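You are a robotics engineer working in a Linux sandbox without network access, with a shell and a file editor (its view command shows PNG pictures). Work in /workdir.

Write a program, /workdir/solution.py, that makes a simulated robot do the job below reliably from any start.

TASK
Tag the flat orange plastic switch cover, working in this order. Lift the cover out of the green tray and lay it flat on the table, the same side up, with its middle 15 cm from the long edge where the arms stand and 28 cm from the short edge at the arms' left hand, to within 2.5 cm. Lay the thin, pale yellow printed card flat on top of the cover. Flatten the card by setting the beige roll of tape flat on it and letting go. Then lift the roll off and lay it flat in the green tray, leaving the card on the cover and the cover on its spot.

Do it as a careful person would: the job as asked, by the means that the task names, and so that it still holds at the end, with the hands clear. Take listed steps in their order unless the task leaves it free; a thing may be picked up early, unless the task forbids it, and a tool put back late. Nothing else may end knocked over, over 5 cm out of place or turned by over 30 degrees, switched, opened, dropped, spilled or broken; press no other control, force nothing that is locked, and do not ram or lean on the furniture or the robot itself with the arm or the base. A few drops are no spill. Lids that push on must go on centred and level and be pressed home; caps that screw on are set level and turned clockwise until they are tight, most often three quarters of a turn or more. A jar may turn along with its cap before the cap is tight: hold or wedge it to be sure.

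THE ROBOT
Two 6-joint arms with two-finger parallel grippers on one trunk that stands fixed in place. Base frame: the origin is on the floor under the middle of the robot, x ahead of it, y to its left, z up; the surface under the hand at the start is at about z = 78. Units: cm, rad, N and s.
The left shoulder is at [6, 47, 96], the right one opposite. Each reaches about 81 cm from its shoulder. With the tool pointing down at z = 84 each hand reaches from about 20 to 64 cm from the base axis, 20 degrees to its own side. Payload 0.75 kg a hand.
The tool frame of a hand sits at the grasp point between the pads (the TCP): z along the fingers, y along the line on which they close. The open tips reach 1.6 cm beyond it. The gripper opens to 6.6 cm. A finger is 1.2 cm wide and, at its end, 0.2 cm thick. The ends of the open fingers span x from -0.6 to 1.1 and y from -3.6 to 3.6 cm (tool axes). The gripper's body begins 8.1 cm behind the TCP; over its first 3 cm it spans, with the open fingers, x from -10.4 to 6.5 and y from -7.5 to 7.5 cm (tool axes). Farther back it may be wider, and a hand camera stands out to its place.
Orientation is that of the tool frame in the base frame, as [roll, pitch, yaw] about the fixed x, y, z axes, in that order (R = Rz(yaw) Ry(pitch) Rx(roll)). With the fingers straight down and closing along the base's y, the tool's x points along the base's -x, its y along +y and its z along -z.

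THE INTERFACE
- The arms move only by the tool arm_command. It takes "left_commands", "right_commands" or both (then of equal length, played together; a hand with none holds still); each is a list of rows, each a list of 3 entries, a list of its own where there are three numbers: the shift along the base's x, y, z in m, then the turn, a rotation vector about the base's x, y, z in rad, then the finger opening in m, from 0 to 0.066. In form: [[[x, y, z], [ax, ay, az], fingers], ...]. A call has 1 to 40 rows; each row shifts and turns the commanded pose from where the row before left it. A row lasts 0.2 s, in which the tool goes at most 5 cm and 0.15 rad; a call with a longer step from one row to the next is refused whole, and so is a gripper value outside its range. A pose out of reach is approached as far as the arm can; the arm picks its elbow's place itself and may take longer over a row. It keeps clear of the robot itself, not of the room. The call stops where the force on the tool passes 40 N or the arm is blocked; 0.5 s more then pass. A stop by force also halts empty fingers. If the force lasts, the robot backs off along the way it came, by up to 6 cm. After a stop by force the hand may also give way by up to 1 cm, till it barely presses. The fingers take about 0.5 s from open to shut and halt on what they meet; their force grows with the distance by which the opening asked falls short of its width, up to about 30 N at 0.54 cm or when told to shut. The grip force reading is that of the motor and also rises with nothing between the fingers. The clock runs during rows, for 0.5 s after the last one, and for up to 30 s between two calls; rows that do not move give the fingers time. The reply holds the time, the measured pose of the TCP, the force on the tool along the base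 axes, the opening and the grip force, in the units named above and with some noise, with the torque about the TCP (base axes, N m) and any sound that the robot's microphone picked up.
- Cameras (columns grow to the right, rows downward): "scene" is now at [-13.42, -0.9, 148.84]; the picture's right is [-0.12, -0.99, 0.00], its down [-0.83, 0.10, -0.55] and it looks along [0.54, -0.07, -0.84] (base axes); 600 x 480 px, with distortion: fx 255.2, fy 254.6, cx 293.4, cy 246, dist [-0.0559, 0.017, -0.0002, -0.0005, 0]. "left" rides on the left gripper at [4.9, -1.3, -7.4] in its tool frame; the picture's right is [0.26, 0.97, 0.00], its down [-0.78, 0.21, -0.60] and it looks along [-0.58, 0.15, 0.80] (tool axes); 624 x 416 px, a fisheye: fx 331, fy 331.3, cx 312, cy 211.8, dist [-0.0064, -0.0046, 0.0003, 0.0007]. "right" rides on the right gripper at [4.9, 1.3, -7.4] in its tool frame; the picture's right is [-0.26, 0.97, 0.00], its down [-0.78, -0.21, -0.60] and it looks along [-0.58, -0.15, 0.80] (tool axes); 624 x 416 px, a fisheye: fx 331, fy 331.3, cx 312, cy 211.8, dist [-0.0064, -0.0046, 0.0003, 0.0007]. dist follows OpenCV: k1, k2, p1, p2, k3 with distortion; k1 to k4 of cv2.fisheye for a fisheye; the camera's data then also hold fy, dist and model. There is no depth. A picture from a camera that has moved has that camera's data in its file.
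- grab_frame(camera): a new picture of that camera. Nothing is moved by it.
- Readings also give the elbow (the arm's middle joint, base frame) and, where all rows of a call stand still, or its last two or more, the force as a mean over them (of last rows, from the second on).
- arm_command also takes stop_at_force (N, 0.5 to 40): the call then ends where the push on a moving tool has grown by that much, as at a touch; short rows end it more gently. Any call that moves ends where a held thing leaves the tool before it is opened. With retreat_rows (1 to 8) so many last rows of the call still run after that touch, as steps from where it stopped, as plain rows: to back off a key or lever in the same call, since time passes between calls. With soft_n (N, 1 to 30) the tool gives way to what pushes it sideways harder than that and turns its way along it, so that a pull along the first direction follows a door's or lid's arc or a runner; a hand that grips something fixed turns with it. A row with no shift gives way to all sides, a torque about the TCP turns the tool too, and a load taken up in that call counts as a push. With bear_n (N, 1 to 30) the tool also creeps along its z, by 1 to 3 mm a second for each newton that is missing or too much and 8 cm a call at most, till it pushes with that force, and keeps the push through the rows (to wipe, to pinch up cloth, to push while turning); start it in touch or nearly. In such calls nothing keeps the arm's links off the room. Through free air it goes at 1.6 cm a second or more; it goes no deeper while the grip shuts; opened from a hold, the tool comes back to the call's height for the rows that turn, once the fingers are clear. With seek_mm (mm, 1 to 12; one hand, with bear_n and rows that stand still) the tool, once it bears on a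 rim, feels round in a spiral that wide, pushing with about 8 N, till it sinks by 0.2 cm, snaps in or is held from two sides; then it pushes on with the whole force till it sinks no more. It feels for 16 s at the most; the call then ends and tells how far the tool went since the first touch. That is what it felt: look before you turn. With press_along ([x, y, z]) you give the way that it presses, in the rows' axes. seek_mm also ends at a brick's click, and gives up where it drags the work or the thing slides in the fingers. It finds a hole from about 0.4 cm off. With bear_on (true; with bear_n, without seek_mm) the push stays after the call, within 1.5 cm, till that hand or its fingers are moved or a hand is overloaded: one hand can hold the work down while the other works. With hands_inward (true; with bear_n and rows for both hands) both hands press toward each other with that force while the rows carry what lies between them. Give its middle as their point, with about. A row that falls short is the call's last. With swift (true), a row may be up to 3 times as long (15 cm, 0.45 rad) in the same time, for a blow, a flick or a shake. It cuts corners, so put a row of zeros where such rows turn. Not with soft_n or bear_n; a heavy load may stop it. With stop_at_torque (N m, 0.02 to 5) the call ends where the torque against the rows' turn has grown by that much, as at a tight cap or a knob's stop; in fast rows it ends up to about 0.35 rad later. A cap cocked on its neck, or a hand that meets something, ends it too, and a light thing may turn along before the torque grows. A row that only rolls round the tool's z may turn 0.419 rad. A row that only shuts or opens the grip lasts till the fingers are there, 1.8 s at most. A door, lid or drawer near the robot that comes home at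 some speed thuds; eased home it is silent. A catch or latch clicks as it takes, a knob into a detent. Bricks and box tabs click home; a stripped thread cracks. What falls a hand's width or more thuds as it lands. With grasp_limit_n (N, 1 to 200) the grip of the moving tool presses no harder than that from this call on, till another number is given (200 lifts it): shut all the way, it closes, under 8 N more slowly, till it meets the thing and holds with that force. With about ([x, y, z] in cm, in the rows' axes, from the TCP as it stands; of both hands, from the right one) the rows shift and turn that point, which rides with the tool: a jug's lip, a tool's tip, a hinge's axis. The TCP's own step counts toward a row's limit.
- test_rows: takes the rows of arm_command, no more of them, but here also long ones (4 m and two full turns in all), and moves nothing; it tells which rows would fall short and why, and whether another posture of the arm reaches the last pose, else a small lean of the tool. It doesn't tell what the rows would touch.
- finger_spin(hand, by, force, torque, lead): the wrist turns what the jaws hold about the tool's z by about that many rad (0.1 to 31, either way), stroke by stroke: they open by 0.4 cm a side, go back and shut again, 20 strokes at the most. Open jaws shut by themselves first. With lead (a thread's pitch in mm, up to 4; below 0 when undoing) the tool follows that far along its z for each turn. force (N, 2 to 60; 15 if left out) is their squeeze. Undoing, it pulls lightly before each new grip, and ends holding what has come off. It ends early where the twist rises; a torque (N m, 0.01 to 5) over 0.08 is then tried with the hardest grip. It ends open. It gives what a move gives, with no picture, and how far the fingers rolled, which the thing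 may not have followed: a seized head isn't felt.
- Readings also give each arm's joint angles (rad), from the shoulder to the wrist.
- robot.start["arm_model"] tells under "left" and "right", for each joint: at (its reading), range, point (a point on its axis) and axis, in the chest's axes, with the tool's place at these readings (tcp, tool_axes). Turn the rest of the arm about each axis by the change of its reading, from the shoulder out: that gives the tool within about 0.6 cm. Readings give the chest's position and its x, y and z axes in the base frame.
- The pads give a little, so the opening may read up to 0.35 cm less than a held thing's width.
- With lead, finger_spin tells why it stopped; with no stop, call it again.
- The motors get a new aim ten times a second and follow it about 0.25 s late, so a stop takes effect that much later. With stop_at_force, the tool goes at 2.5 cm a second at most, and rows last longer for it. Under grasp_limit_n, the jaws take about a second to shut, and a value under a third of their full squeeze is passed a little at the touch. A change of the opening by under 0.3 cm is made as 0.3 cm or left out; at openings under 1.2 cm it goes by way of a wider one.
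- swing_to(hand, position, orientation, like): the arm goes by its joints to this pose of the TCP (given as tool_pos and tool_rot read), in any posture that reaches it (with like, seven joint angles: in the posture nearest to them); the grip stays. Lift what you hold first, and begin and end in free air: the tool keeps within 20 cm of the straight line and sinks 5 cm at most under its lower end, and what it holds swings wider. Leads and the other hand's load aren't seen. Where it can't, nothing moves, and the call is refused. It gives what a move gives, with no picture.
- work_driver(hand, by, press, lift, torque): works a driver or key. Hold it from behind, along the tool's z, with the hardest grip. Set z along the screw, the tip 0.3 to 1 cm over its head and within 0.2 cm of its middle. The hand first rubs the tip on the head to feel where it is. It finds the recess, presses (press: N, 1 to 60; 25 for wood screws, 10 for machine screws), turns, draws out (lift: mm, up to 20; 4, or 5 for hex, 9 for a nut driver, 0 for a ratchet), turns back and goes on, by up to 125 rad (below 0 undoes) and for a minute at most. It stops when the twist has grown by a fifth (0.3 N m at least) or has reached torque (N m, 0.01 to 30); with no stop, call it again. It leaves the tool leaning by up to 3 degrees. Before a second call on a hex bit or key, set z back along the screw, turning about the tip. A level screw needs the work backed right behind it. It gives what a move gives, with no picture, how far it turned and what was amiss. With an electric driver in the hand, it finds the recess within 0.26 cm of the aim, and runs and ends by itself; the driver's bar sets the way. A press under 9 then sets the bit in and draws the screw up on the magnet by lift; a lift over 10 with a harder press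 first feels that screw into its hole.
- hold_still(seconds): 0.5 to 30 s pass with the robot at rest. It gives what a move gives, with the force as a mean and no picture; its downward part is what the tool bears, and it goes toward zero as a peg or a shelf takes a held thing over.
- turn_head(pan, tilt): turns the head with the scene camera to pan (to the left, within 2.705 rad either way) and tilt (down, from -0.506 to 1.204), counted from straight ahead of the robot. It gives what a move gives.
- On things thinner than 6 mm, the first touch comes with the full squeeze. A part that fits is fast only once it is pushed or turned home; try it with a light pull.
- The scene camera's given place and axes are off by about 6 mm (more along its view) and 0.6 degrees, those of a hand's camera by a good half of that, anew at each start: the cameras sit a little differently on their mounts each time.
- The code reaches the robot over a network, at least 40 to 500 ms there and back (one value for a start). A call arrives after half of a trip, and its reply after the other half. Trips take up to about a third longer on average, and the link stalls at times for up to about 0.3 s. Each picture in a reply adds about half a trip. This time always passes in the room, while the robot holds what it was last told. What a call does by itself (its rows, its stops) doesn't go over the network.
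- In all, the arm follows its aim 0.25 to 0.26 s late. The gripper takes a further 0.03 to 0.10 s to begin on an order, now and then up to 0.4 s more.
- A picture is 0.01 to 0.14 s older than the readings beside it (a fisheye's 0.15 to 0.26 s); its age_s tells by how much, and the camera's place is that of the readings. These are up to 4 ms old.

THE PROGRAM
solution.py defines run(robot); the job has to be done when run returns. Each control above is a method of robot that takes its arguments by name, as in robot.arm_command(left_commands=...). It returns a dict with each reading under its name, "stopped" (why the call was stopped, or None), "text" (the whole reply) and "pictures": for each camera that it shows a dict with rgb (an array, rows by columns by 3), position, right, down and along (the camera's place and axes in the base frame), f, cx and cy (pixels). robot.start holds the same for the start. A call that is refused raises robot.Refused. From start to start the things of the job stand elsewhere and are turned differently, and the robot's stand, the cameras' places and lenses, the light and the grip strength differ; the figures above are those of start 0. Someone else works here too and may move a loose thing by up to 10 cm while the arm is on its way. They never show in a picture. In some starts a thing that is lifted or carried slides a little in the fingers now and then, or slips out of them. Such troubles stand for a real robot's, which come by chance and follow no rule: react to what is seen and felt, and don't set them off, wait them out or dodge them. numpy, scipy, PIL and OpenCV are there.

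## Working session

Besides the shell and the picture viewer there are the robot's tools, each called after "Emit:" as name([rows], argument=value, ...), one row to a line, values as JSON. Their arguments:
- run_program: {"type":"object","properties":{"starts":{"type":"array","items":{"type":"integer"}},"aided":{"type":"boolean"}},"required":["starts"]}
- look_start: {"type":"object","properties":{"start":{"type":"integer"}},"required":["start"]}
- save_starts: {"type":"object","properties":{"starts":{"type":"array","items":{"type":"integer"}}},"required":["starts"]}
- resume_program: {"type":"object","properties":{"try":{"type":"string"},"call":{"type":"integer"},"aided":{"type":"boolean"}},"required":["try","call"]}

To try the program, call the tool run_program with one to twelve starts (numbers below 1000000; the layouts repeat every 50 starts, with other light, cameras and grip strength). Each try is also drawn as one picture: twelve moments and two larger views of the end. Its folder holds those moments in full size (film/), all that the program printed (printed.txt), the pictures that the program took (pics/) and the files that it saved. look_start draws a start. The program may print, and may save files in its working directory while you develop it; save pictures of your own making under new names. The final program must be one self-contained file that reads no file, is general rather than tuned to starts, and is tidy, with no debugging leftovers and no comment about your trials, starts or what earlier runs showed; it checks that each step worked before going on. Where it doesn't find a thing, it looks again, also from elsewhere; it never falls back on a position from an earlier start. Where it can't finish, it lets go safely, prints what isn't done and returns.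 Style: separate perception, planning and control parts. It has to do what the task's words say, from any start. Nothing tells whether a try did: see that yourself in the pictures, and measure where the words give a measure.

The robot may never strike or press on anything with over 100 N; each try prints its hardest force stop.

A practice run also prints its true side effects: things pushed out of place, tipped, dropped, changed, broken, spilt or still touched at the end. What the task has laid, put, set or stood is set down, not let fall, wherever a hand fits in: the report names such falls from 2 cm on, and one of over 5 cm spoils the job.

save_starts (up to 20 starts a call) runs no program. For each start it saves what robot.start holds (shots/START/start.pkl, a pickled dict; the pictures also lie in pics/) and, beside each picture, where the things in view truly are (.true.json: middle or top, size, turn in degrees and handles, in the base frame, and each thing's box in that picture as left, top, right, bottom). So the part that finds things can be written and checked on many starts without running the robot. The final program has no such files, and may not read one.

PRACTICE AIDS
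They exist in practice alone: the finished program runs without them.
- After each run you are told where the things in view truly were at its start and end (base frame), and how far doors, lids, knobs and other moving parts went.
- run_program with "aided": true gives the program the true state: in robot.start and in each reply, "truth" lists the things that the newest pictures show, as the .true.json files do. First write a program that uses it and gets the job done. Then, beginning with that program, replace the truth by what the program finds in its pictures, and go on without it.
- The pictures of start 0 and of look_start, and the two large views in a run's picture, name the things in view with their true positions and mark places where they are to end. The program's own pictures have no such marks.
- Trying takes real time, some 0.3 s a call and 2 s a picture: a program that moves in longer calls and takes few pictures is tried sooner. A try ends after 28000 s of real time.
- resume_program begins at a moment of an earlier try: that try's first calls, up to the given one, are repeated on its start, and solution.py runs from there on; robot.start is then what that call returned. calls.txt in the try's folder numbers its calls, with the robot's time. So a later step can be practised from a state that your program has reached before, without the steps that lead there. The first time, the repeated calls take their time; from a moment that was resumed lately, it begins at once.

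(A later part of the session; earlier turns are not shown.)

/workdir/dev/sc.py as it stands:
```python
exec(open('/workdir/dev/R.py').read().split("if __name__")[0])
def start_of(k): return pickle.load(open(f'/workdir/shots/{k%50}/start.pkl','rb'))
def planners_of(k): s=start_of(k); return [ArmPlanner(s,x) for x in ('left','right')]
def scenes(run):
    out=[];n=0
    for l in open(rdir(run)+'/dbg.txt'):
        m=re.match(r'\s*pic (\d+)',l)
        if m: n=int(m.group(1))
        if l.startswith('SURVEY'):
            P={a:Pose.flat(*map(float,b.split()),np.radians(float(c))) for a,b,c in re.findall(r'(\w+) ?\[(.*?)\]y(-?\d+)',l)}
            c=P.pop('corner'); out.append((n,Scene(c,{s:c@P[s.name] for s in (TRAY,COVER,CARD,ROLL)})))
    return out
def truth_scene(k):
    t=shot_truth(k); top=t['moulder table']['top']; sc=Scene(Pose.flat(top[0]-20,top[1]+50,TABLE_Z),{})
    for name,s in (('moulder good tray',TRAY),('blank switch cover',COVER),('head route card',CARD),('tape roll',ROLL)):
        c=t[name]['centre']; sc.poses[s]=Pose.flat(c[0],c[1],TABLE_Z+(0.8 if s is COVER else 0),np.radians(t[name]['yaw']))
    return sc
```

```bash
cd /workdir && cat src/10_view.py
```

```text
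# ======================================================================================================
# Perception
# ======================================================================================================

class View:
    """One picture together with its camera."""

    def __init__(self, picture, offset=0.0):
        self.rgb = np.asarray(picture["rgb"], np.float32)
        self.rows, self.columns = self.rgb.shape[:2]
        axes = np.array([picture["right"], picture["down"], picture["along"]], float).T
        self.camera = Pose(np.asarray(picture["position"], float) + offset, turn(turn_vector(axes)))
        self.focal = float(picture["f"])
        self.matrix = np.array([[self.focal, 0, picture["cx"]],
                                [0, picture.get("fy", self.focal), picture["cy"]], [0, 0, 1]], float)
        self.dist = np.asarray(picture["dist"], float)
        self.fisheye = picture.get("model") == "fisheye"
        smooth = cv2.GaussianBlur(self.rgb, (0, 0), 0.8)
        self.logs = np.log(smooth + 8.0)
        brightest, dimmest = smooth.max(axis=2), smooth.min(axis=2)
        black = (brightest < 0.3 * np.percentile(brightest, 90)) & (brightest - dimmest < 0.25 * brightest + 3)
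        self.hidden = cv2.morphologyEx(black.astype(np.uint8), cv2.MORPH_OPEN, np.ones((5, 5), np.uint8)) > 0

    def project(self, points):
        local = self.camera.local(points)
        sideways = np.hypot(local[..., 0], local[..., 1]) + 1e-9
        angle = np.minimum(np.arctan2(sideways, local[..., 2]), 1.4 if self.fisheye else 1.1)
        if self.fisheye:
            radius = angle * np.polyval([*self.dist[3::-1], 1.0], angle ** 2)
        else:
            radius = np.tan(angle) * np.polyval([*self.dist[[4, 1, 0]], 1.0], np.tan(angle) ** 2)
        return local[..., :2] * (radius / sideways)[..., None] * np.diag(self.matrix)[:2] + self.matrix[:2, 2]

    def rays(self, pixels):
        undistort = cv2.fisheye.undistortPoints if self.fisheye else cv2.undistortPoints
        flat = undistort(np.array(pixels, float).reshape(-1, 1, 2), self.matrix, self.dist)[:, 0]
        return unit(np.c_[flat, np.ones(len(flat))]) @ self.camera.axes.T

    def on_plane(self, pixels, plane):
        """Where the pixels' rays meet the x-y plane of a pose, in that pose's frame."""
        origin, rays = plane.local(self.camera.position), self.rays(pixels) @ plane.axes
        reach = -origin[2] / np.where(rays[:, 2] * origin[2] < -1e-3, rays[:, 2], -1e-3 * np.sign(origin[2]))
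        return origin + reach[:, None] * rays

    def inside(self, pixels, margin=0.0):
        return np.all((pixels >= margin) & (pixels <= np.array([self.columns, self.rows]) - 1 - margin), axis=-1)

    def hide(self, region, margin=0):
        self.hidden |= cv2.dilate(region.astype(np.uint8), np.ones((2 * margin + 1,) * 2, np.uint8)) > 0

    def shows(self, pixels):
        """Which pixels (a two-dimensional array) are well inside the picture and well away from what's hidden."""
        hidden = cv2.dilate(self.hidden.astype(np.uint8), np.ones((9, 9), np.uint8))
        return self.inside(pixels, 5.0) & (self.sample(hidden, pixels) < 0.5)

    @staticmethod
    def sample(image, pixels):
        """Interpolated values of an image at a two-dimensional array of pixels."""
        pixels = np.asarray(pixels, np.float32)
        return cv2.remap(image.astype(np.float32), pixels[..., 0], pixels[..., 1], cv2.INTER_LINEAR,
                         borderMode=cv2.BORDER_REPLICATE)


def colour_masks(view, shape, focus):
    """Several ways to cut a thing out of a picture by its colour. The thing is looked for in focus (a pixel mask)."""
    red, green, blue = np.moveaxis(view.logs, 2, 0)
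    warm = red - blue
    if shape is COVER:
        return [~view.hidden & (red - green > level) for level in (0.5, 0.3)]
    if shape is TRAY:
        return [green - np.maximum(red, blue) > 0.2]
    plain = ~view.hidden & (np.abs(red - green) < 0.25) & (np.abs(warm - 0.2) < 0.45)
    usual = float(np.median(warm[plain])) if plain.any() else 0.2
    if shape is ROLL:
        beige = ~view.hidden & (red - green > -0.12) & (red - green < 0.4 * warm + 0.15)
        return [beige & (warm > usual + level) for level in (0.3, 0.42, 0.2)]

    possible = ~view.hidden & (warm < (0.9 if view.fisheye else usual + 0.38))

    def highest(values, drops):
        size = 5 if view.fisheye else 3
        values = possible * cv2.morphologyEx(values, cv2.MORPH_CLOSE, np.ones((size, size), np.uint8))
        top = np.sort(np.r_[np.zeros(900), values[focus]])[-900 if view.fisheye else -60]
        return [values > top - drop for drop in drops]

    pale = highest(green + 0.5 * np.clip(warm, 0.0, 0.4), (0.06, 0.12, 0.2, 0.3, 0.42))
    if not view.fisheye:
        return pale
    glaring = possible & (view.rgb[..., 1] > 250)
    yellow = [mask | glaring for mask in highest(green - blue, (0.06, 0.1, 0.15))]     # also in the hand's shadow
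    return pale + highest(green + blue, (0.1, 0.2)) + yellow


def edge_shift(view, pixels, normals):
    """How far along its normal each pixel is from where the colour is halfway between both sides."""
    half = 3.0 if view.fisheye else 2.0
    steps = np.linspace(-half, half, 13)
    colours = view.sample(view.rgb, pixels[:, None] + steps[:, None] * normals[:, None])
    change = colours[:, :1] - colours[:, -1:]
    share = ((colours - colours[:, -1:]) * change).sum(axis=2) / ((change ** 2).sum(axis=2) + 1e-6)
    share = np.clip(share, 0.0, 1.0)
    return (share[:, 1:] + share[:, :-1]).mean(axis=1) * half - half


def outward(pixels, stride):
    """Outward normals of a closed chain of pixels."""
    along = np.roll(pixels, -stride, axis=0) - np.roll(pixels, stride, axis=0)
    sense = np.sign(cv2.contourArea(pixels.astype(np.float32), oriented=True))
    return sense * unit(np.c_[along[:, 1], -along[:, 0]])


def border(view, contour):
    """Sub-pixel points of a contour, without those at the picture's edge or next to the robot."""
    pixels = contour[:, 0].astype(float)
    normals = outward(pixels, 3)
    pixels += 0.5 * normals
    beyond = pixels[:, None] + np.array([1.0, 2.5, 4.0])[:, None] * normals[:, None]
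    keep = view.inside(pixels, 4.0) & (view.sample(view.hidden, beyond).max(axis=1) < 0.5)
    return (pixels + np.clip(edge_shift(view, pixels, normals), -1.2, 2.0)[:, None] * normals)[keep]


def cone(view, points):
    """The directions, in order, that outline a convex set of points as the camera sees it."""
    rays = unit(points - view.camera.position)
    middle = unit(rays.mean(axis=0))
    across = unit(np.cross(middle, view.camera.axes[:, 1]))
    flat = np.c_[rays @ across, rays @ np.cross(middle, across)] / (1.0 + rays @ middle)[:, None]
    depth = np.maximum(rays @ middle, 0.05)
    order = cv2.convexHull((flat * ((1.0 + depth) / depth)[:, None] * 1000).astype(np.float32), returnPoints=False)
    return rays[order[:, 0]]


def cone_gap(view, points, rays):
    """By how many pixels the rays pass outside (+) or inside (-) the outline of a convex set of points."""
    outline = cone(view, points)
    return view.focal * (rays @ unit(np.cross(np.roll(outline, -1, axis=0), outline)).T).max(axis=1)


def outline_pixels(view, points, count=120):
    """Evenly spaced pixels on the outline of a convex set of points."""
    outline = cone(view, points)
    outline = np.vstack([outline, outline[:1]])
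    run = np.r_[0.0, np.cumsum(np.linalg.norm(np.diff(outline, axis=0), axis=1))]
    stations = np.linspace(0.0, run[-1], count, endpoint=False)
    return view.project(view.camera.position + np.column_stack([np.interp(stations, run, c) for c in outline.T]))


def finger_corners(opening, side, back=-2.0):
    """Corners of one wedge-shaped finger (side is +1 or -1) in the tool frame, from its tip to z = back."""
    share = (TIP - back) / 3.6
    tip = [[x, side * opening / 2, TIP] for x in FINGER_X]
    root = [[x + share * dx, side * (opening / 2 + share * dy), back]
            for x, dx in zip(FINGER_X, (-1.22, 0.58)) for dy in (0.32, 2.07)]
    return np.array(tip + root)


def silhouette(view, points):
    """The pixels that a convex set of points covers."""
    outline = np.round(outline_pixels(view, points)).astype(np.int32)
    return cv2.fillPoly(np.zeros(view.hidden.shape, np.uint8), [outline], 1) > 0


def hide_fingers(view, tool, opening):
    for side in (-1, 1):
        view.hide(silhouette(view, tool.place(finger_corners(opening, side, back=-4.5))))


def camera_offset(view, tool, opening):
    """How far a hand's camera sits from its given place (tool axes), judged by the open fingertips; or None."""
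    fingers = [tool.place(finger_corners(opening, side)) for side in (-1, 1)]
    value = view.logs.max(axis=2)

    def tip_outlines(offset):
        for corners in fingers:
            corners = corners - tool.axes @ offset
            pixels = outline_pixels(view, corners, 160)
            near = np.linalg.norm(pixels - view.project(corners[:2].mean(axis=0)), axis=1) < 55
            yield corners, pixels[near], outward(pixels, 1)[near]

    def contrast(pixels, normals, depth):
        return np.clip(view.sample(value, pixels + depth * normals) - view.sample(value, pixels - depth * normals),
                       -0.5, 0.5)

    shifts = np.array(list(product(np.arange(-44.0, 45.0, 2.0), repeat=2)))
    edges = []
    for _, pixels, normals in tip_outlines(np.zeros(3)):
        scores = sum(contrast(pixels + shifts[:, None], normals, depth).mean(axis=1) for depth in (2.5, 5.0))
        edges.append(pixels + shifts[np.argmax(scores)])
    offset = np.zeros(3)
    for _ in range(4):
        rays = [view.rays(edge) for edge in edges]
        offset = least_squares(lambda o: np.concatenate([cone_gap(view, corners - tool.axes @ o, r)
                                                         for corners, r in zip(fingers, rays)] + [o / 0.3]),
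                               offset, loss="soft_l1", x_scale=0.1).x
        outlines = list(tip_outlines(offset))
        edges = [p + edge_shift(view, p, n)[:, None] * n for _, p, n in outlines]
    agreed = [np.mean((np.abs(edge_shift(view, p, n)) < 1.0) & (contrast(p[None], n, 2.5)[0] > 0.2))
              for _, p, n in outlines]
    return offset if min(agreed) > 0.7 else None


@dataclass
class Sighting:
    """A thing's fitted pose, the share of its outline in view, how much of that matched, and how odd the pose is."""
    pose: Pose
    visible: float
    matched: float
    oddness: float

    @property
    def merit(self):
        return self.visible * self.matched ** 3 - 0.02 * self.oddness ** 2


@dataclass
class Expectation:
    """Where a thing should show, and by how much it may be off: sideways, in height, and in tilt about a pivot."""
    pose: Pose
    sideways: float
    height: float = 0.01
    tilt: float = 0.001
    pivot: np.ndarray = None


def fit_pose(view, outlines, start, expected):
    """The pose near start whose outlines (points, pixels) pass through their pixels, and its oddness in deviations."""
    outlines = [(points, view.rays(pixels[::1 + len(pixels) // 150])) for points, pixels in outlines if len(pixels)]
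    pivot = start.position if expected.pivot is None else expected.pivot
    spread = np.array([10.0, 10.0, expected.height, expected.tilt, expected.tilt, 1.0])

    def pose_of(change):
        lean = turn(start.axes @ [change[3], change[4], 0.0])
        return Pose(pivot + lean @ (start.position + start.axes @ change[:3] - pivot),
                    lean @ start.axes @ about_z(change[5]))

    def errors(change, softness):
        gaps = np.concatenate([cone_gap(view, pose_of(change).place(points), rays) for points, rays in outlines])
        return np.r_[np.sign(gaps) * softness * np.sqrt(np.log1p((gaps / softness) ** 2)), change / spread]

    change = np.zeros(6)
    for softness in (6.0, 2.0, 0.7):
        change = least_squares(errors, change, args=(softness,), x_scale=[1, 1, 1, 0.1, 0.1, 0.1],
                               max_nfev=15, ftol=1e-4).x
    return pose_of(change), float(np.linalg.norm((change / spread)[2:5]))


def agreement(view, outlines, pose):
    """The share of a pose's outlines that is in view, and the share of that which lies on their pixels."""
    visible, matched = [], []
    for points, pixels in outlines:
        predicted = outline_pixels(view, pose.place(points))
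        visible.append(view.shows(predicted[None])[0])
        nearest = np.linalg.norm(predicted[:, None] - pixels[None], axis=2).min(axis=1, initial=np.inf)
        tolerance = 2.5 if view.fisheye else max(1.3, 0.035 * np.ptp(predicted, axis=0).max())
        matched.append(nearest[visible[-1]] < tolerance)
    return float(np.mean(visible)), float(np.concatenate(matched).mean()) if np.any(visible) else 0.0


def bore_pixels(view, rim, reach):
    """Where the roll's bright top meets its bore, searched for so many pixels around the points of a rim."""
    pixels = outline_pixels(view, rim, 200)
    lines = pixels[:, None] + np.arange(-reach, reach, 0.5)[:, None] * outward(pixels, 2)[:, None]
    rises = gaussian_filter1d(view.sample(view.logs[..., 0], lines), 2.0, axis=1, order=1) * view.shows(lines)
    return lines[np.arange(len(lines)), rises.argmax(axis=1)][rises.max(axis=1) > 0.012]


def match(view, shape, pixels, guess, expected):
    """Fits a thing to its border pixels; seen from close by, the rim of the roll's bore is fitted as well."""
    outlines = [(shape.corners, pixels)]
    pose, oddness = fit_pose(view, outlines, guess, expected)
    if shape is ROLL and view.fisheye:
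        rim = ROLL.hollow.rim(ROLL.height)
        for reach in (25.0, 8.0):
            outlines[1:] = [(rim, bore_pixels(view, pose.place(rim), reach))]
            pose, oddness = fit_pose(view, outlines, guess, expected)
    return Sighting(pose, *agreement(view, outlines, pose), oddness)


def first_guesses(view, shape, contour, expected):
    """Rough poses from a blob's footprint; none if the blob has the wrong size."""
    plane = expected @ Pose.flat(0, 0, shape.height / 2)
    flat = view.on_plane(cv2.convexHull(contour)[:, 0], plane)[:, :2].astype(np.float32)
    middle, sides, degrees = cv2.minAreaRect(flat)
    if not (0.25 * shape.length * shape.width < sides[0] * sides[1] and max(sides) < 1.6 * shape.length + shape.height):
        return []
    yaws = [wrap(np.radians(degrees + 90 * k), np.pi) for k in (0, 1) if sides[k] > 0.75 * sides[1 - k]]
    return [expected @ Pose.flat(*middle, 0.0, yaw) for yaw in ([0.0] if shape.round else yaws)]


def find(view, shape, expected):
    """Looks for a thing around its expected pose; gives the best sighting or None."""
    drops = np.arange(0.0, 2.5 * expected.height, 1.4) if expected.sideways < 20.0 else []
    focus = silhouette(view, expected.pose.place(shape.corners)) if view.fisheye else ~view.hidden
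    best = None
    for mask in colour_masks(view, shape, focus):
        mask = cv2.morphologyEx(mask.astype(np.uint8), cv2.MORPH_OPEN, np.ones((3, 3), np.uint8))
        contours = [c for c in cv2.findContours(mask, cv2.RETR_EXTERNAL, cv2.CHAIN_APPROX_NONE)[0] if len(c) > 20]
        guesses = [guess for contour in contours for guess in first_guesses(view, shape, contour, expected.pose)
                   if np.linalg.norm(guess.position - expected.pose.position) < expected.sideways + shape.width / 2]
        for guess in guesses + [expected.pose.raised(-drop) for drop in drops]:
            borders = [border(view, contour) for contour in contours
                       if cone_gap(view, guess.place(shape.corners), view.rays(contour[::5])).min() < 2.0]
            pixels = np.vstack(borders + [np.zeros((0, 2))])
            if len(pixels) < 20:
                continue
            sighting = match(view, shape, pixels, guess, expected)
            near = np.hypot(*expected.pose.local(sighting.pose.position)[:2]) < expected.sideways
            if near and sighting.oddness < 4.0 and (best is None or sighting.merit > best.merit):
                best = sighting
        if best is not None and best.matched > 0.95 and best.oddness < 2.0:
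            break
    enough = 0.6 if shape is ROLL and view.fisheye else 0.7       # the roll's rim is hard to tell from the card
    return best if best is not None and best.matched > enough and best.visible > 0.3 else None


def find_edge(view, guess, half_length, reach):
    """The first straight change of colour met on the way out along guess's y, as a pose like guess; or None."""
    along, across = np.linspace(-half_length, half_length, 61), np.arange(-reach, reach, 0.1)
    strip = np.stack([*np.meshgrid(along, across, indexing="ij"), np.zeros((len(along), len(across)))], axis=-1)
    angles = np.radians(np.arange(-2.0, 2.1, 0.25))
    blur = 2.5
    strengths = []
    for angle in angles:
        pixels = view.project((guess @ Pose.flat(0, 0, 0, angle)).place(strip))
        seen = ~maximum_filter1d(~view.inside(pixels, 2.0) | (view.sample(view.hidden, pixels) > 0), 15, axis=1)
        slopes = gaussian_filter1d(view.sample(view.logs, pixels), blur, axis=1, order=1)
        changes = np.sort(np.where(seen, np.linalg.norm(slopes, axis=2) * blur * np.sqrt(2 * np.pi), np.inf), axis=0)
        count = seen.sum(axis=0)
        strengths.append(np.where(count >= 40, changes[count // 4, np.arange(len(across))], 0.0))
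    strengths = np.array(strengths)
    threshold = max(0.06, 0.4 * strengths.max())
    if strengths.max() <= threshold:
        return None
    onset = np.argmax(strengths.max(axis=0) > threshold)
    best = np.argmax(strengths[:, onset:onset + 25].max(axis=1))
    peak = np.argmax((strengths[best] > threshold) & (strengths[best] == maximum_filter1d(strengths[best], 5)))
    peak = min(peak, np.argmax(strengths[best] > 0.7 * threshold) + 7)
    return guess @ Pose.flat(0, 0, 0, angles[best]) @ Pose.flat(0.0, across[peak], 0.0)


def find_corner(view):
    """The table's near left corner in a picture from the head, or None."""
    near = find_edge(view, Pose.flat(36.0, -12.0, TABLE_Z, np.pi / 2), 32.0, 11.0)
    left = near and find_edge(view, Pose.flat(near.position[0] + 28.0, 32.0, TABLE_Z), 26.0, 22.0)
    if not left:
        return None
    back = near.local(left.position)[1] / (near.axes[:, 1] @ left.axes[:, 0])
    return Pose.flat(*left.place([-back, EDGE_ROUNDING, 0.0]), (left.yaw + near.yaw - np.pi / 2) / 2)


def find_anywhere(view, shape, corner, lids):
    """A thing's pose as if it lay on the table, level or else leaning; None if it's missing or under lids (a mask)."""
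    middle = corner @ Pose.flat(25.0, -35.0, 0.0)
    level = find(view, shape, Expectation(middle, 50.0))
    if level is not None:
        covered = shape is COVER and np.any(lids & silhouette(view, level.pose.place(shape.corners)))
        level = level if level.visible > (0.8 if covered else 0.4) else None
    if shape is not TRAY and (level is None or level.matched < 0.85):
        leaning = find(view, shape, Expectation(middle.raised(1.0), 50.0, 0.5, 0.3))
        if leaning and leaning.visible > 0.65 and leaning.matched > max(0.85, level.matched + 0.15 if level else 0.0):
            return leaning.pose if leaning.pose.tilt > LEANING_TILT else leaning.pose.levelled()
    return level and level.pose.levelled()


def find_covered(view, earlier, card, tray):
    """The pose of a mostly hidden cover: near an earlier one, filling the orange and showing nowhere else."""
    near = silhouette(view, earlier.place(box_points((-15.0, 15.0), (-13.0, 13.0), (0.0, 0.0))))
    orange = near & colour_masks(view, COVER, near)[0]
    bare = np.argwhere(near & ~orange & ~view.hidden)[::2]
    rays = view.rays(np.vstack([np.argwhere(orange), bare])[:, ::-1])
    sides = np.r_[np.ones(orange.sum()), -np.ones(len(bare))]
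    slack = np.where(sides > 0, 0.0, 1.0)       # the cover's shaded foot doesn't look orange
    before = np.r_[earlier.position[:2], earlier.yaw]
    walled = 10.0 * (TRAY.side_distance(tray.local(earlier.position)) < 0.0)

    def errors(guess):
        corners = Pose.flat(*guess[:2], earlier.position[2], guess[2]).place(COVER.corners)
        return np.r_[np.maximum(sides * cone_gap(view, corners, rays) - slack, 0.0), (guess - before) / [1.0, 1.0, 0.2],
                     walled * np.maximum(TRAY.hollow.side_distance(tray.local(corners)), 0.0)]

    fits = [least_squares(errors, start, loss="soft_l1", x_scale=[1, 1, 0.2], max_nfev=30)
            for start in (before, [*card.position[:2], earlier.yaw - 0.5], [*card.position[:2], earlier.yaw + 0.5])]
    best = min(fits, key=lambda fit: fit.cost)
    return Pose.flat(*best.x[:2], earlier.position[2], best.x[2]) if best.cost < 100.0 else None


def onto_support(view, scene, shape, pose):
    """Slides a level pose along the line of sight until the thing lies on what's under it."""
    ray = view.camera.position - pose.place([0.0, 0.0, shape.height / 2])
    _, height = scene.support(shape, pose.position + ray / ray[2] * (TABLE_Z + 1.0 - pose.position[2]))
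    return pose if pose.tilt > LEANING_TILT else pose.shifted(ray / ray[2] * (height - pose.position[2]))


def hide_room(view, corner, tray=None):
    """Hides all but the table's left part; once the tray is known, that part ends just beyond it."""
    front, end = (-1.5, -85.0) if tray is None else (0.5, corner.local(tray.position)[1] - 13.0)
    view.hide(~silhouette(view, corner.place(box_points((front, TABLE.length), (end, 9.0), (0.0, 8.0)))))


def hide_walls(view, tray):
    """Hides the green outside the tray's opening, since a thing in the tray may go on behind it."""
    opening = silhouette(view, tray.place(TRAY.hollow.rim(TRAY.height) * [0.97, 0.96, 1.0]))
    view.hide(colour_masks(view, TRAY, opening)[0] & ~opening & silhouette(view, tray.place(1.1 * TRAY.corners)))


def read_scene(picture, earlier):
    """The scene in a picture from the head, or None. An earlier scene helps with what's covered up."""
    view = View(picture)
    corner = find_corner(view)
    if corner is None:
        return None
    hide_room(view, corner)
    seen, lids = {}, np.zeros_like(view.hidden)
    for shape in (TRAY, ROLL, CARD, COVER):
        pose = find_anywhere(view, shape, corner, lids)
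        if earlier is not None:
            before = corner @ earlier.corner.inverse() @ earlier.poses[shape]
            if shape is CARD and flat_distance(before.position, seen[ROLL].position) < 9.0:
                pose = pose if pose and flat_distance(pose.position, before.position) < 12.0 else before
            elif shape is COVER and pose is None:
                pose = find_covered(view, before, seen[CARD], seen[TRAY])
        if pose is None:
            return None
        if shape is TRAY:
            hide_room(view, corner, pose)
            hide_walls(view, pose)
        else:
            lids |= silhouette(view, pose.place(shape.corners))
            view.hide(lids)
        seen[shape] = pose
    scene = Scene(corner, {})
    for shape in (TRAY, COVER, CARD, ROLL):
        scene.poses[shape] = onto_support(view, scene, shape, seen[shape])
    return scene


def overlap(view, shape, pose):
    """How well the blobs of a thing's colour coincide with where a pose puts it, from 0 to 1."""
    region = silhouette(view, pose.place(shape.corners)) & ~view.hidden
    shares = []
    for mask in colour_masks(view, shape, region):
        labels = cv2.connectedComponents((mask & ~view.hidden).astype(np.uint8))[1]
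        blobs = np.isin(labels, labels[region & mask])
        shares.append(np.sum(blobs & region) / (np.sum(blobs | region) + 1.0))
    return max(shares)


@dataclass(frozen=True)
class Bias:
    """How a hand truly lies compared with its readings: leaning about the TCP, and a little higher."""
    lean: np.ndarray
    rise: float

    def true(self, reading):
        return Pose(reading.position + self.rise * UP, self.lean @ reading.axes)

    def reading(self, pose):
        return Pose(pose.position - self.rise * UP, self.lean.T @ pose.axes)

    def apparent(self, reading, pose):
        """Where the camera of a hand with this reading shows what truly has the given pose."""
        return reading @ self.true(reading).inverse() @ pose


NO_BIAS = Bias(np.eye(3), 0.0)


@dataclass
class Doubt:
    """How far a thing may show from where it's expected: sideways, in height and in tilt."""
    sideways: float
    height: float
    tilt: float


FIRST_LOOK = Doubt(5.5, 0.5, 0.08)
FIRST_LOOK_WRIST_UP = Doubt(7.0, 1.0, 0.08)
SECOND_LOOK_WRIST_UP = Doubt(2.5, 0.5, 0.04)
LATER_LOOK = Doubt(1.2, 0.2, 0.02)
IN_HAND = Doubt(4.0, 1.2, 0.15)
FROM_HEAD = Doubt(12.0, 0.01, 0.001)
FROM_HEAD_IN_PLACE = Doubt(3.0, 0.01, 0.001)


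def inspect(view, shape, expected, doubt, pivot=None, visible=0.0):
    """A thing's pose, turned as little from the expected one as its looks allow; None unless enough is visible."""
    sighting = find(view, shape, Expectation(expected, doubt.sideways, doubt.height, doubt.tilt, pivot))
    if sighting is None or sighting.visible < visible:
        return None
    turned = (expected.inverse() @ sighting.pose).yaw
    return sighting.pose @ Pose.flat(0, 0, 0, (0.0 if shape.round else wrap(turned, np.pi)) - turned)


def locate_level(view, reading, bias, shape, doubt, pose):
    """Sees a thing that lies level at a known height, from a hand. Gives its pose and the hand's bias, or None.

    What looks a little tilted or too high is put down to the hand, and so is a small turn at a first look.
    """
    seen = inspect(view, shape, bias.apparent(reading, pose), doubt, reading.position)
    if seen is None or seen.tilt > LEANING_TILT:
        return None
    lean = Pose(reading.position, bias.lean @ seen.axes).levelling() @ bias.lean
    turned = 0.0 if shape.round else wrap(Pose(reading.position, lean @ seen.axes).yaw - pose.yaw)
    if doubt is not LATER_LOOK and abs(turned) < 0.17:
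        lean, turned = about_z(-turned) @ lean, 0.0
    x, y, z = reading.position + lean @ (seen.position - reading.position)
    if abs(turned) > 0.5:
        return None
    return Pose.flat(x, y, pose.position[2], pose.yaw + turned), Bias(lean, pose.position[2] - z)


def locate_leaning(view, reading, bias, shape, doubt, pose, floor):
    """Sees a thing that leans with its lowest point on a floor. Gives its pose and the hand's bias, or None."""
    seen = inspect(view, shape, bias.apparent(reading, pose), Doubt(doubt.sideways + 1.0, 1.5, 0.35))
    if seen is None or seen.tilt < LEANING_TILT / 2:
        return None
    seen = bias.true(reading) @ reading.inverse() @ seen
    sink = np.clip(seen.place(shape.corners)[:, 2].min() - floor, -1.5, 1.5)
    return seen.raised(-sink), Bias(bias.lean, bias.rise - sink)
```

```bash
cd /workdir && ls runs | tail -30 && cat dev/hooks.py && cat dev/sim.py && grep -l "robot's body\|itself" runs/*/calls.txt runs/*/printed.txt 2>/dev/null | head -30
```

```text
026_start27
026_start28
026_start29
027_start50
027_start51
027_start52
027_start53
027_start54
027_start55
027_start56
027_start57
027_start58
027_start59
027_start60
027_start61
028_start51
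028_start55
028_start61
029_start62
029_start63
029_start64
029_start65
029_start66
029_start67
029_start68
029_start69
029_start70
029_start71
029_start72
029_start73

# ---- development hooks ----
import pickle, traceback, sys
np.set_printoptions(precision=2,suppress=True,linewidth=220)
_NAMES={'blank switch cover':COVER,'head route card':CARD,'tape roll':ROLL,'moulder good tray':TRAY}
import builtins
_OUT=[]
def print(*a): _OUT.append(' '.join(map(str,a)))
_LOG=[]; _T={}; _N=[0]; _LAST={}
def _p(p): return 'None' if p is None else f"{p.position}y{np.degrees(p.yaw):.0f}"+(f"t{np.degrees(p.tilt):.1f}" if p.tilt>1e-3 else '')
def _t(shape): 
    t=_T.get(shape)
    return '' if t is None else f"T{t['centre']}y{t['yaw']:.0f}t{t['tilt']}z{t['foot_top_z']}"+('' if t['n']==_N[0] else '(old)')
class _Robot:
    def __init__(s,r):
        s._r=r; s.start=dict(r.start); s.Refused=r.Refused
        if len(s.start.get('pictures') or {})<3:
            _RESUMED.append(1)
            s.start['pictures']={c:r.grab_frame(camera=c)['pictures'][c] for c in ('left','right')}; _N[0]+=2; _LOG.extend([(-i,'grab_frame',{'camera':c},{},{c:{}}) for i,c in enumerate(('left','right'))])
    def __getattr__(s,n):
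        f=getattr(s._r,n)
        def g(**kw):
            _N[0]+=1; r=f(**kw)
            for t in r.get('truth',[]) or []:
                if t['name'] in _NAMES and 'centre' in t: _T[_NAMES[t['name']]]={**t,'n':_N[0]}
            if 'left_tool_pos' in r: _LAST.update(r)
            if n=='grab_frame': print(f"   pic {_N[0]} {kw['camera']}",*[sh.name+_t(sh) for sh in (COVER,CARD,ROLL) if sh in _T and _T[sh]['n']==_N[0]])
            extra=[k for k in r if k not in s.start and k not in ('truth','taken','stopped','text','pictures') and 'mean' not in k and 'allow' not in k and 'so far' not in k]
            if r.get('stopped') or extra: print(f"   !! {_N[0]} {n} stopped={r.get('stopped')}",[(k,str(r[k])[:150]) for k in extra])
            _LOG.append((_N[0],n,kw,{k:v for k,v in r.items() if k not in ('pictures','text')},{k:{a:b for a,b in v.items() if a!='rgb'} for k,v in (r.get('pictures') or {}).items()}))
            return r
        return g
def _wrap(cls,name,after):
    f=getattr(cls,name) if cls else globals()[name]
    def g(*a,**k):
        r=f(*a,**k); after(r,*a,**k); return r
    if cls: setattr(cls,name,g)
    else: globals()[name]=g
def _st(a): return f"[{_N[0]} t{a.reply['time']:.0f}] {a.side[0]} at{a.pose.position} w{a.width:.2f}"
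def _err(a,g): return f"err{a.pose.position-g.position}{np.degrees(turn_vector(a.pose.axes@g.axes.T)).round(1)}"
def _gl(r,a,*p,**k):
    who=sys._getframe(2).f_code.co_name; print(' ',_st(a),who,_err(a,p[-1]))
    if who in ('lay_card','nudge_card') and _T and _STOP: a.robot.grab_frame(camera='scene')
_wrap(Arm,'glide',_gl)
_wrap(Arm,'swing_to',lambda r,a,p,*x,**k: print(' ',_st(a),'swing_to',_err(a,p),'q',a.joints))
_wrap(Arm,'touch_down',lambda r,a: print(' ',_st(a),'touch_down','F',a.reply.get(a.side+'_mean force')))
_wrap(Arm,'rub',lambda r,a,s: print(' ',_st(a),'rub',s))
_wrap(Arm,'grip',lambda r,a,w,*x: print(' ',_st(a),'grip',w,a.reply[a.side+'_finger_force']))
_F=[None]
_FINDS=[]
def _raw(p): return (p.position,p.axes)
def _fd(r,v,sh,e):
    _F[0]=r; _FINDS.append((_N[0],sh.name,_raw(v.camera),np.packbits(v.hidden),_raw(e.pose),e.sideways,e.height,e.tilt,e.pivot,r and _raw(r.pose)))
_wrap(None,'find',_fd)
def _f(): return 'nofit' if _F[0] is None else f"vis{_F[0].visible:.2f} m{_F[0].matched:.2f} odd{_F[0].oddness:.1f}"
for _n in ('locate_level','locate_leaning'): _wrap(None,_n,lambda r,v,rd,b,sh,d,p,*a: print('  locate',sh.name,'exp',_p(p),'->',r and (_p(r[0])+f" lean{np.degrees(turn_vector(r[1].lean)).round(1)} rise{r[1].rise:.2f}"),_f()))
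_wrap(None,'inspect',lambda r,v,sh,p,d,*a,**k: sys._getframe(2).f_code.co_name.startswith('locate') or print('  inspect',sh.name,'rel',r and (str((p.inverse()@r).position)+str(np.degrees(turn_vector((p.inverse()@r).axes)).round(1))),_f()))
_wrap(Handler,'survey',lambda r,j,*a,**k: print('SURVEY corner',_p(j.scene.corner),*[f"{s.name}{_p(p and j.scene.corner.inverse()@p)}" for s,p in j.scene.poses.items()]))
_wrap(None,'plan_transfer',lambda r,P,sc,sh,*a: print('LEG',sh.name,r and f"{r.side} tilt{np.degrees(np.arccos(-r.grip.axes[2,2])):.0f}{'lo' if r.grip.axes[0,0]<0 else 'hi'} {_p(r.pick)} -> {_p(r.place)}"))
_wrap(None,'plan_drag',lambda r,*a: print('DRAG',round(r.cost,1),r.then and (r.then.shift,np.degrees(np.arccos(-r.then.axes[2,2])).round())))
def _lay(r,pl,sc,g,*a):
    if sys._getframe(2).f_code.co_name!='plan_pinch': l=r.then; print('LAY',l and f"az{np.degrees(l.azimuth):.0f} dip{np.degrees(l.tilt):.0f}-{np.degrees(l.dip):.0f} r{l.reach:.1f} card{_p(l.card)} cover{_p(sc.poses[COVER])} cost{r.cost:.1f}")
_wrap(None,'plan_laying',_lay)
def _pin(r,pl,sc,*a):
    if sys._getframe(2).f_code.co_name!='plan_drag': p=r.then; print('PINCH',p and f"az{np.degrees(azimuth_of(p.opened)):.0f} dip{np.degrees(p.dip):.0f} grip{p.grip.position} cost{r.cost:.1f}")
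_wrap(None,'plan_pinch',_pin)
_wrap(Job,'next_action',lambda r,*a: print('STEP',r and r.__name__))
_wrap(None,'plan_nudge',lambda r,*a: print('STEP nudge',round(r.cost,1),r.then and (r.then.side,r.then.point,r.then.shift,r.then.axes[:,2],r.then.axes[:,1])))
_wrap(None,'overlap',lambda r,*a: print('  overlap',round(r,2)))
_wrap(None,'plan_withdrawal',lambda r,*a: print('STEP pull',round(r.cost,1),r.then and (r.then.side,r.then.point,r.then.shift,r.then.axes[:,2])))
_RESUMED=[]
_adv=Job.advance
def _advance(j):
    try: return _adv(j)
    except Setback: raise
    except Exception: print("CRASH "+" ".join(traceback.format_exc().split("\n")[-2:-5:-1])); print("  "+traceback.format_exc()[-1500:].replace("\n","\n  ")); raise
Job.advance=_advance
_survey=Handler.survey
def _seeded(h):
    if _RESUMED and h.surveyed is None:
        h.park(); h.robot.turn_head(pan=0.05,tilt=0.95); r=h.robot.grab_frame(camera='scene'); c=find_corner(View(r['pictures']['scene']))
        h.surveyed=Scene(c,{s:Pose.flat(*t['centre'][:2],t['foot_top_z'][0],np.radians(t['yaw'])) for s,t in _T.items()})
    return _survey(h)
Handler.survey=_seeded
_STOP=[]
#STOP
class _Done(BaseException): pass
def _stop(r,*a,**k): raise _Done()
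_FORCE=[x for x in _STOP if x.startswith('force')]; _STOP=[x for x in _STOP if not x.startswith('force')]
_look=Handler.look
def _flook(h,sh,d):
    if 'force_return' in _FORCE and h.load and h.load.shape is CARD: _FORCE.remove('force_return'); raise Setback('forced')
    _look(h,sh,d)
    if 'force_miss' in _FORCE and d is SECOND_LOOK_WRIST_UP and not h.load and 'force_return' not in _FORCE: _FORCE.remove('force_miss'); h.scene=h.scene.shifted(np.array([0,3.0,0]))
Handler.look=_flook
for _n in _STOP: _wrap(Handler,_n,_stop)
_run=run
def run(robot):
    try: _run(_Robot(robot))
    except _Done: pass
    except Exception: print("CRASH "+" ".join(traceback.format_exc().split("\n")[-2:-5:-1])); print("  "+traceback.format_exc()[-1500:].replace("\n","\n  "))
    pickle.dump(_LOG,open('log.pkl','wb')); pickle.dump(_FINDS,open('finds.pkl','wb')); open('dbg.txt','w').write('\n'.join(_OUT)+'\n')
    builtins.print(' | '.join([l[:250 if l.startswith("CRASH") else 70] for l in _OUT if not l.startswith((' ','SURVEY','LEG','DRAG','PINCH','LAY','STEP'))][:6]))
# offline walk through the plans: sim.py seeds [disturb]
exec(open('/workdir/dev/sc.py').read())
from multiprocessing import Pool
import time
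def tl(leg): return f"{leg.side[0]}{np.degrees(np.arccos(-leg.grip.axes[2,2])):.0f}"
def jig(rng,p,s=0.6,a=0.04): return Pose.flat(*(p.position+np.r_[rng.normal(0,s,2),0]),p.yaw+rng.normal(0,a))
def one(a):
    k,seed,dist=a; rng=np.random.default_rng(k*100+seed); sc=truth_scene(k); PL=planners_of(k); out=[]; t0=time.time()
    sc=sc.shifted(np.r_[rng.normal(0,0.8,2),0])
    if dist:
        sh=[COVER,CARD,ROLL][rng.integers(3)]
        for _ in range(100):
            d=rng.uniform(3,10)*heading(rng.uniform(0,6.3)); p=sc.poses[sh].shifted(d); pts=p.place(sh.skeleton)
            ok=Surroundings(sc,without=[sh],close=[COVER,CARD,ROLL]).from_things(pts+0.1*UP).min()>0.0 and TABLE.side_distance(sc.table.local(pts)).max()<0
            if ok: sc=sc.with_pose(sh,p); out.append(f"[{sh.name}{d[:2].round()}]"); break
    cleared=[0]
    def transfer(sc,sh,pos,yaw=None):
        for _ in range(3):
            leg=plan_transfer(PL,sc,sh,pos,yaw)
            if leg is None: return sc,False
            out.append(sh.name[0]+':'+tl(leg)); 
            pl=PL[leg.side=='right']; ar=Surroundings(sc,without=[sh],close=[COVER,CARD]); held=leg.grip.inverse()
            if pl.carry(leg.pick@leg.grip,leg.place@leg.grip,held.place(sh.skeleton),ar,CLEARANCE[sh]) is None: out.append('NOCARRY')
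            sc=sc.with_pose(sh,jig(rng,leg.place))
            if flat_distance(leg.place.position,pos)<3: return sc,True
        return sc,False
    def clear(sc):
        cleared[0]+=1; p=plan_clearing(PL,sc) if cleared[0]<3 else None
        out.append('clear')
        return (sc,False) if p is None else transfer(sc,ROLL,p)
    def fail(w): return f"FAIL {k}/{seed} {w} "+' '.join(out)
    while True:
        sc,ok=transfer(sc,COVER,sc.spot,sc.poses[CARD].yaw+0.8)
        if ok: break
        tm=(sc.poses[TRAY].position-sc.poses[COVER].position)*[1,1,0]
        if sc.lies_on(COVER) is TRAY and np.linalg.norm(tm)>1:
            c=plan_slide(PL,sc,COVER,np.zeros(3),tm)
            if c.then is not None: out.append('slidecover'); sc=sc.with_pose(COVER,jig(rng,sc.poses[COVER].shifted(tm),0.3)); continue
        sc,ok=clear(sc)
        if not ok: return fail('cover')
    for i in range(8):
        pinch,drag=plan_pinch(PL[0],sc),plan_drag(PL,sc)
        if pinch.cost<drag.cost+1.0: break
        if drag.then is None:
            sc,ok=clear(sc)
            if not ok: return fail('card')
            continue
        out.append(f"d{drag.then.side[0]}{np.linalg.norm(drag.then.shift):.0f}"); sc=sc.with_pose(CARD,jig(rng,sc.poses[CARD].shifted(drag.then.shift),0.25))
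    else: return fail('drags')
    c=plan_laying(PL[0],sc,pinch.then.grip); l=c.then
    if PL[0].carry(pinch.then.shut,l.viewpoint(),pinch.then.grip.inverse().place(CARD.skeleton),Surroundings(sc,without=[CARD]),2.0,WRIST_UP) is None: out.append('NOCARRY')
    b=pivot_reach(sc.poses[COVER],l.card,near_edge(l.card@l.grip),l.azimuth)
    out.append(f"lay(az{np.degrees(l.azimuth):.0f} dip{np.degrees(l.tilt):.0f}-{np.degrees(l.dip):.0f} off{flat_distance(l.card.position,sc.poses[COVER].position):.1f} r{b[0]:.0f} b{b[1]:.1f} y{np.degrees(wrap(l.card.yaw-sc.poses[COVER].yaw,np.pi)):.0f} c{c.cost:.0f})")
    sc=sc.with_pose(CARD,jig(rng,l.card))
    sc,ok=transfer(sc,ROLL,(sc.top(COVER)+sc.poses[CARD].position)/2)
    if not ok: return fail('stack')
    sc,ok=transfer(sc,ROLL,sc.poses[TRAY].place([0,0,.8]))
    if not ok: return fail('tray')
    return f"{k}/{seed} {sc.spot[:2].round()} "+' '.join(out)+f" {time.time()-t0:.0f}s"
if __name__=='__main__':
    ks=eval(sys.argv[3]) if len(sys.argv)>3 else range(30)
    with Pool(2) as p:
        for r in p.imap(one,[(k,s,int(sys.argv[2])) for s in eval(sys.argv[1]) for k in ks]): print(r,flush=True)
```

```bash
cd /workdir && cat dev/calls.py; cat dev/lg.sh; cat dev/t22.py; head -c 1500 runs/029_start63/calls.txt
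```

```text
exec(open('/workdir/dev/R.py').read().split("if __name__")[0])
L=_U(open(rdir(sys.argv[1])+'/log.pkl','rb')).load()
for n,name,kw,r,p in L:
    if int(sys.argv[2])<=n<=int(sys.argv[3]) and name=='arm_command':
        side='left' if 'left_commands' in kw else 'right'; rows=kw[side+'_commands']
        print(n,len(rows),(100*np.sum([x[0] for x in rows],0)),'bear' if 'bear_n' in kw else '',np.array(r[side+'_tool_pos']),'F',np.array(r[side+'_force']),'T',np.array(r[side+'_torque']),np.delete(r[side+'_joint angles'],2),(r['stopped'] or '')[:20])
#!/bin/sh
# lg.sh rundir from to : condensed log
f=/workdir/runs/$1/dbg.txt; [ -f $f ] || f=/workdir/runs/$1/printed.txt
python3 - "$f" "${2:-0}" "${3:-9999}" "${4:-}" <<'P'
import sys,re
n=0; last={}
for l in open(sys.argv[1]):
    l=l.rstrip(); m=re.match(r'\s*(?:\[|pic |!! )(\d+)',l)
    if m: n=int(m.group(1))
    if l.lstrip().startswith('pic'):
        out=[]
        for name,val in re.findall(r'(cover|card|roll|tray)T(\[.*?\]y-?\d+t\d+z\[.*?\])',l):
            if last.get(name)!=val: out.append(name+val)
            last[name]=val
        l=' '.join(l.split()[:3])+' '+' '.join(out)
    if 'stopped=None' in l and 'so far' in l: continue
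    if int(sys.argv[2])<=n<=int(sys.argv[3]):
        if sys.argv[4]!='v' and re.match(r'\s*\[',l) and ('settle' in l or 'rise' in l or 'grip 6.6' in l): continue
        print(re.sub(r'  +',' ',l)[:200])
P
exec(open('/workdir/dev/R.py').read().split("if __name__")[0])
rows=[]; q3s=[]
for run in sorted(glob.glob('/workdir/runs/02[1-9]*')+glob.glob('/workdir/runs/03*')):
    txt=open(run+'/dbg.txt').read(); L={x[0]:x for x in _U(open(run+'/log.pkl','rb')).load()}
    def tr(n,d):
        while n in L:
            for t in L[n][3].get('truth',[]) or []:
                if t['name']=='head route card' and 'centre' in t and L[n][1]=='grab_frame': return np.array(t['centre'])
            n+=d
    for m in re.finditer(r'\[(\d+) t\d+\] (\w) at.*touch_down F (\[.*\])\n.*\n +overlap.*\n(?: +!!.*\n)* +\[(\d+) t.*rub \[(.*)\]',txt):
        a,b=int(m[1]),int(m[4]); side={'l':'left','r':'right'}[m[2]]; sh=np.array([float(x) for x in m[5].split()])
        qa,qb=[np.delete(L[k][3][side+'_joint angles'],2) for k in (a,b)]; p0,p1=tr(a+1,-1),tr(b+2,1)
        tilt=np.degrees(np.arccos(-Rotation.from_euler('xyz',L[a][3][side+'_tool_rot']).as_matrix()[2,2]))
        if p0 is not None and p1 is not None: rows.append((qa[2],f"{run[-11:]} tilt{tilt:.0f} q3 {qa[2]:.2f}-{qb[2]:.2f} q5 {qa[4]:.2f}-{qb[4]:.2f} F{m[3]} want{sh[:2]} err{(p1-p0-sh)[:2]}"))
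    Q=[np.delete(x[3]['left_joint angles'],2) for x in L.values() if 'left_joint angles' in x[3]]; Q=np.array([q for q in Q if q[4]<0] or [np.zeros(6)]); q3s.append((Q[:,2].max(),run[-11:],Q[Q[:,2].argmax()]))
seen=set()
for _,r in sorted(rows):
    if r[:11] not in seen and len(seen)<16: print(r); seen.add(r[:11])
for r in sorted(q3s,key=lambda x:-x[0])[:8]: print(r[1],r[2])
1 3.4 s arm_command
2 5.3 s arm_command
3 6.6 s turn_head
4 6.6 s grab_frame
5 8.2 s arm_command
6 10.8 s arm_command
7 10.9 s grab_frame
8 11.1 s grab_frame
9 12.6 s arm_command
10 13.7 s arm_command
11 14.7 s arm_command
12 14.7 s grab_frame
13 16.2 s arm_command
14 17.6 s arm_command
15 19.0 s arm_command
16 19.0 s grab_frame
17 21.8 s arm_command
18 21.9 s grab_frame
19 24.8 s arm_command
20 24.9 s grab_frame
21 26.8 s arm_command
22 26.9 s grab_frame
23 27.1 s grab_frame
24 28.4 s arm_command
25 30.9 s arm_command
26 32.5 s arm_command
27 33.8 s arm_command
28 36.2 s arm_command
29 39.6 s arm_command
30 40.6 s turn_head
31 40.7 s grab_frame
32 46.6 s arm_command
33 50.0 s arm_command
34 50.0 s grab_frame
35 50.3 s grab_frame
36 52.9 s arm_command
37 54.0 s arm_command
38 56.6 s arm_command
39 58.2 s arm_command
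40 58.2 s grab_frame
41 66.9 s arm_command
42 68.8 s arm_command
43 70.0 s arm_command
44 70.9 s arm_command
45 72.7 s arm_command
46 75.9 s arm_command
47 76.9 s turn_head
48 77.0 s grab_frame
49 82.3 s arm_command
50 85.2 s arm_command
51 85.3 s grab_frame
52 85.6 s grab_frame
53 88.4 s arm_command
54 89.6 s arm_command
55 92.2 s arm_command
56 93.7 s arm_command
57 93.8 s grab_frame
58 95.0 s arm_command
59 96.2 s arm_command
60 97.2 s arm_command
61 97.9 s arm_command
62 99.7 s arm_command
63 102.7 s arm_command
64 103.7 s turn_head
65 103.8 s grab_frame
66 111.2 s arm_command
67 113.2 s arm_command
68 114.8 s swing_to
69 119.0 s arm_command
70 119.0 s grab_fr
```

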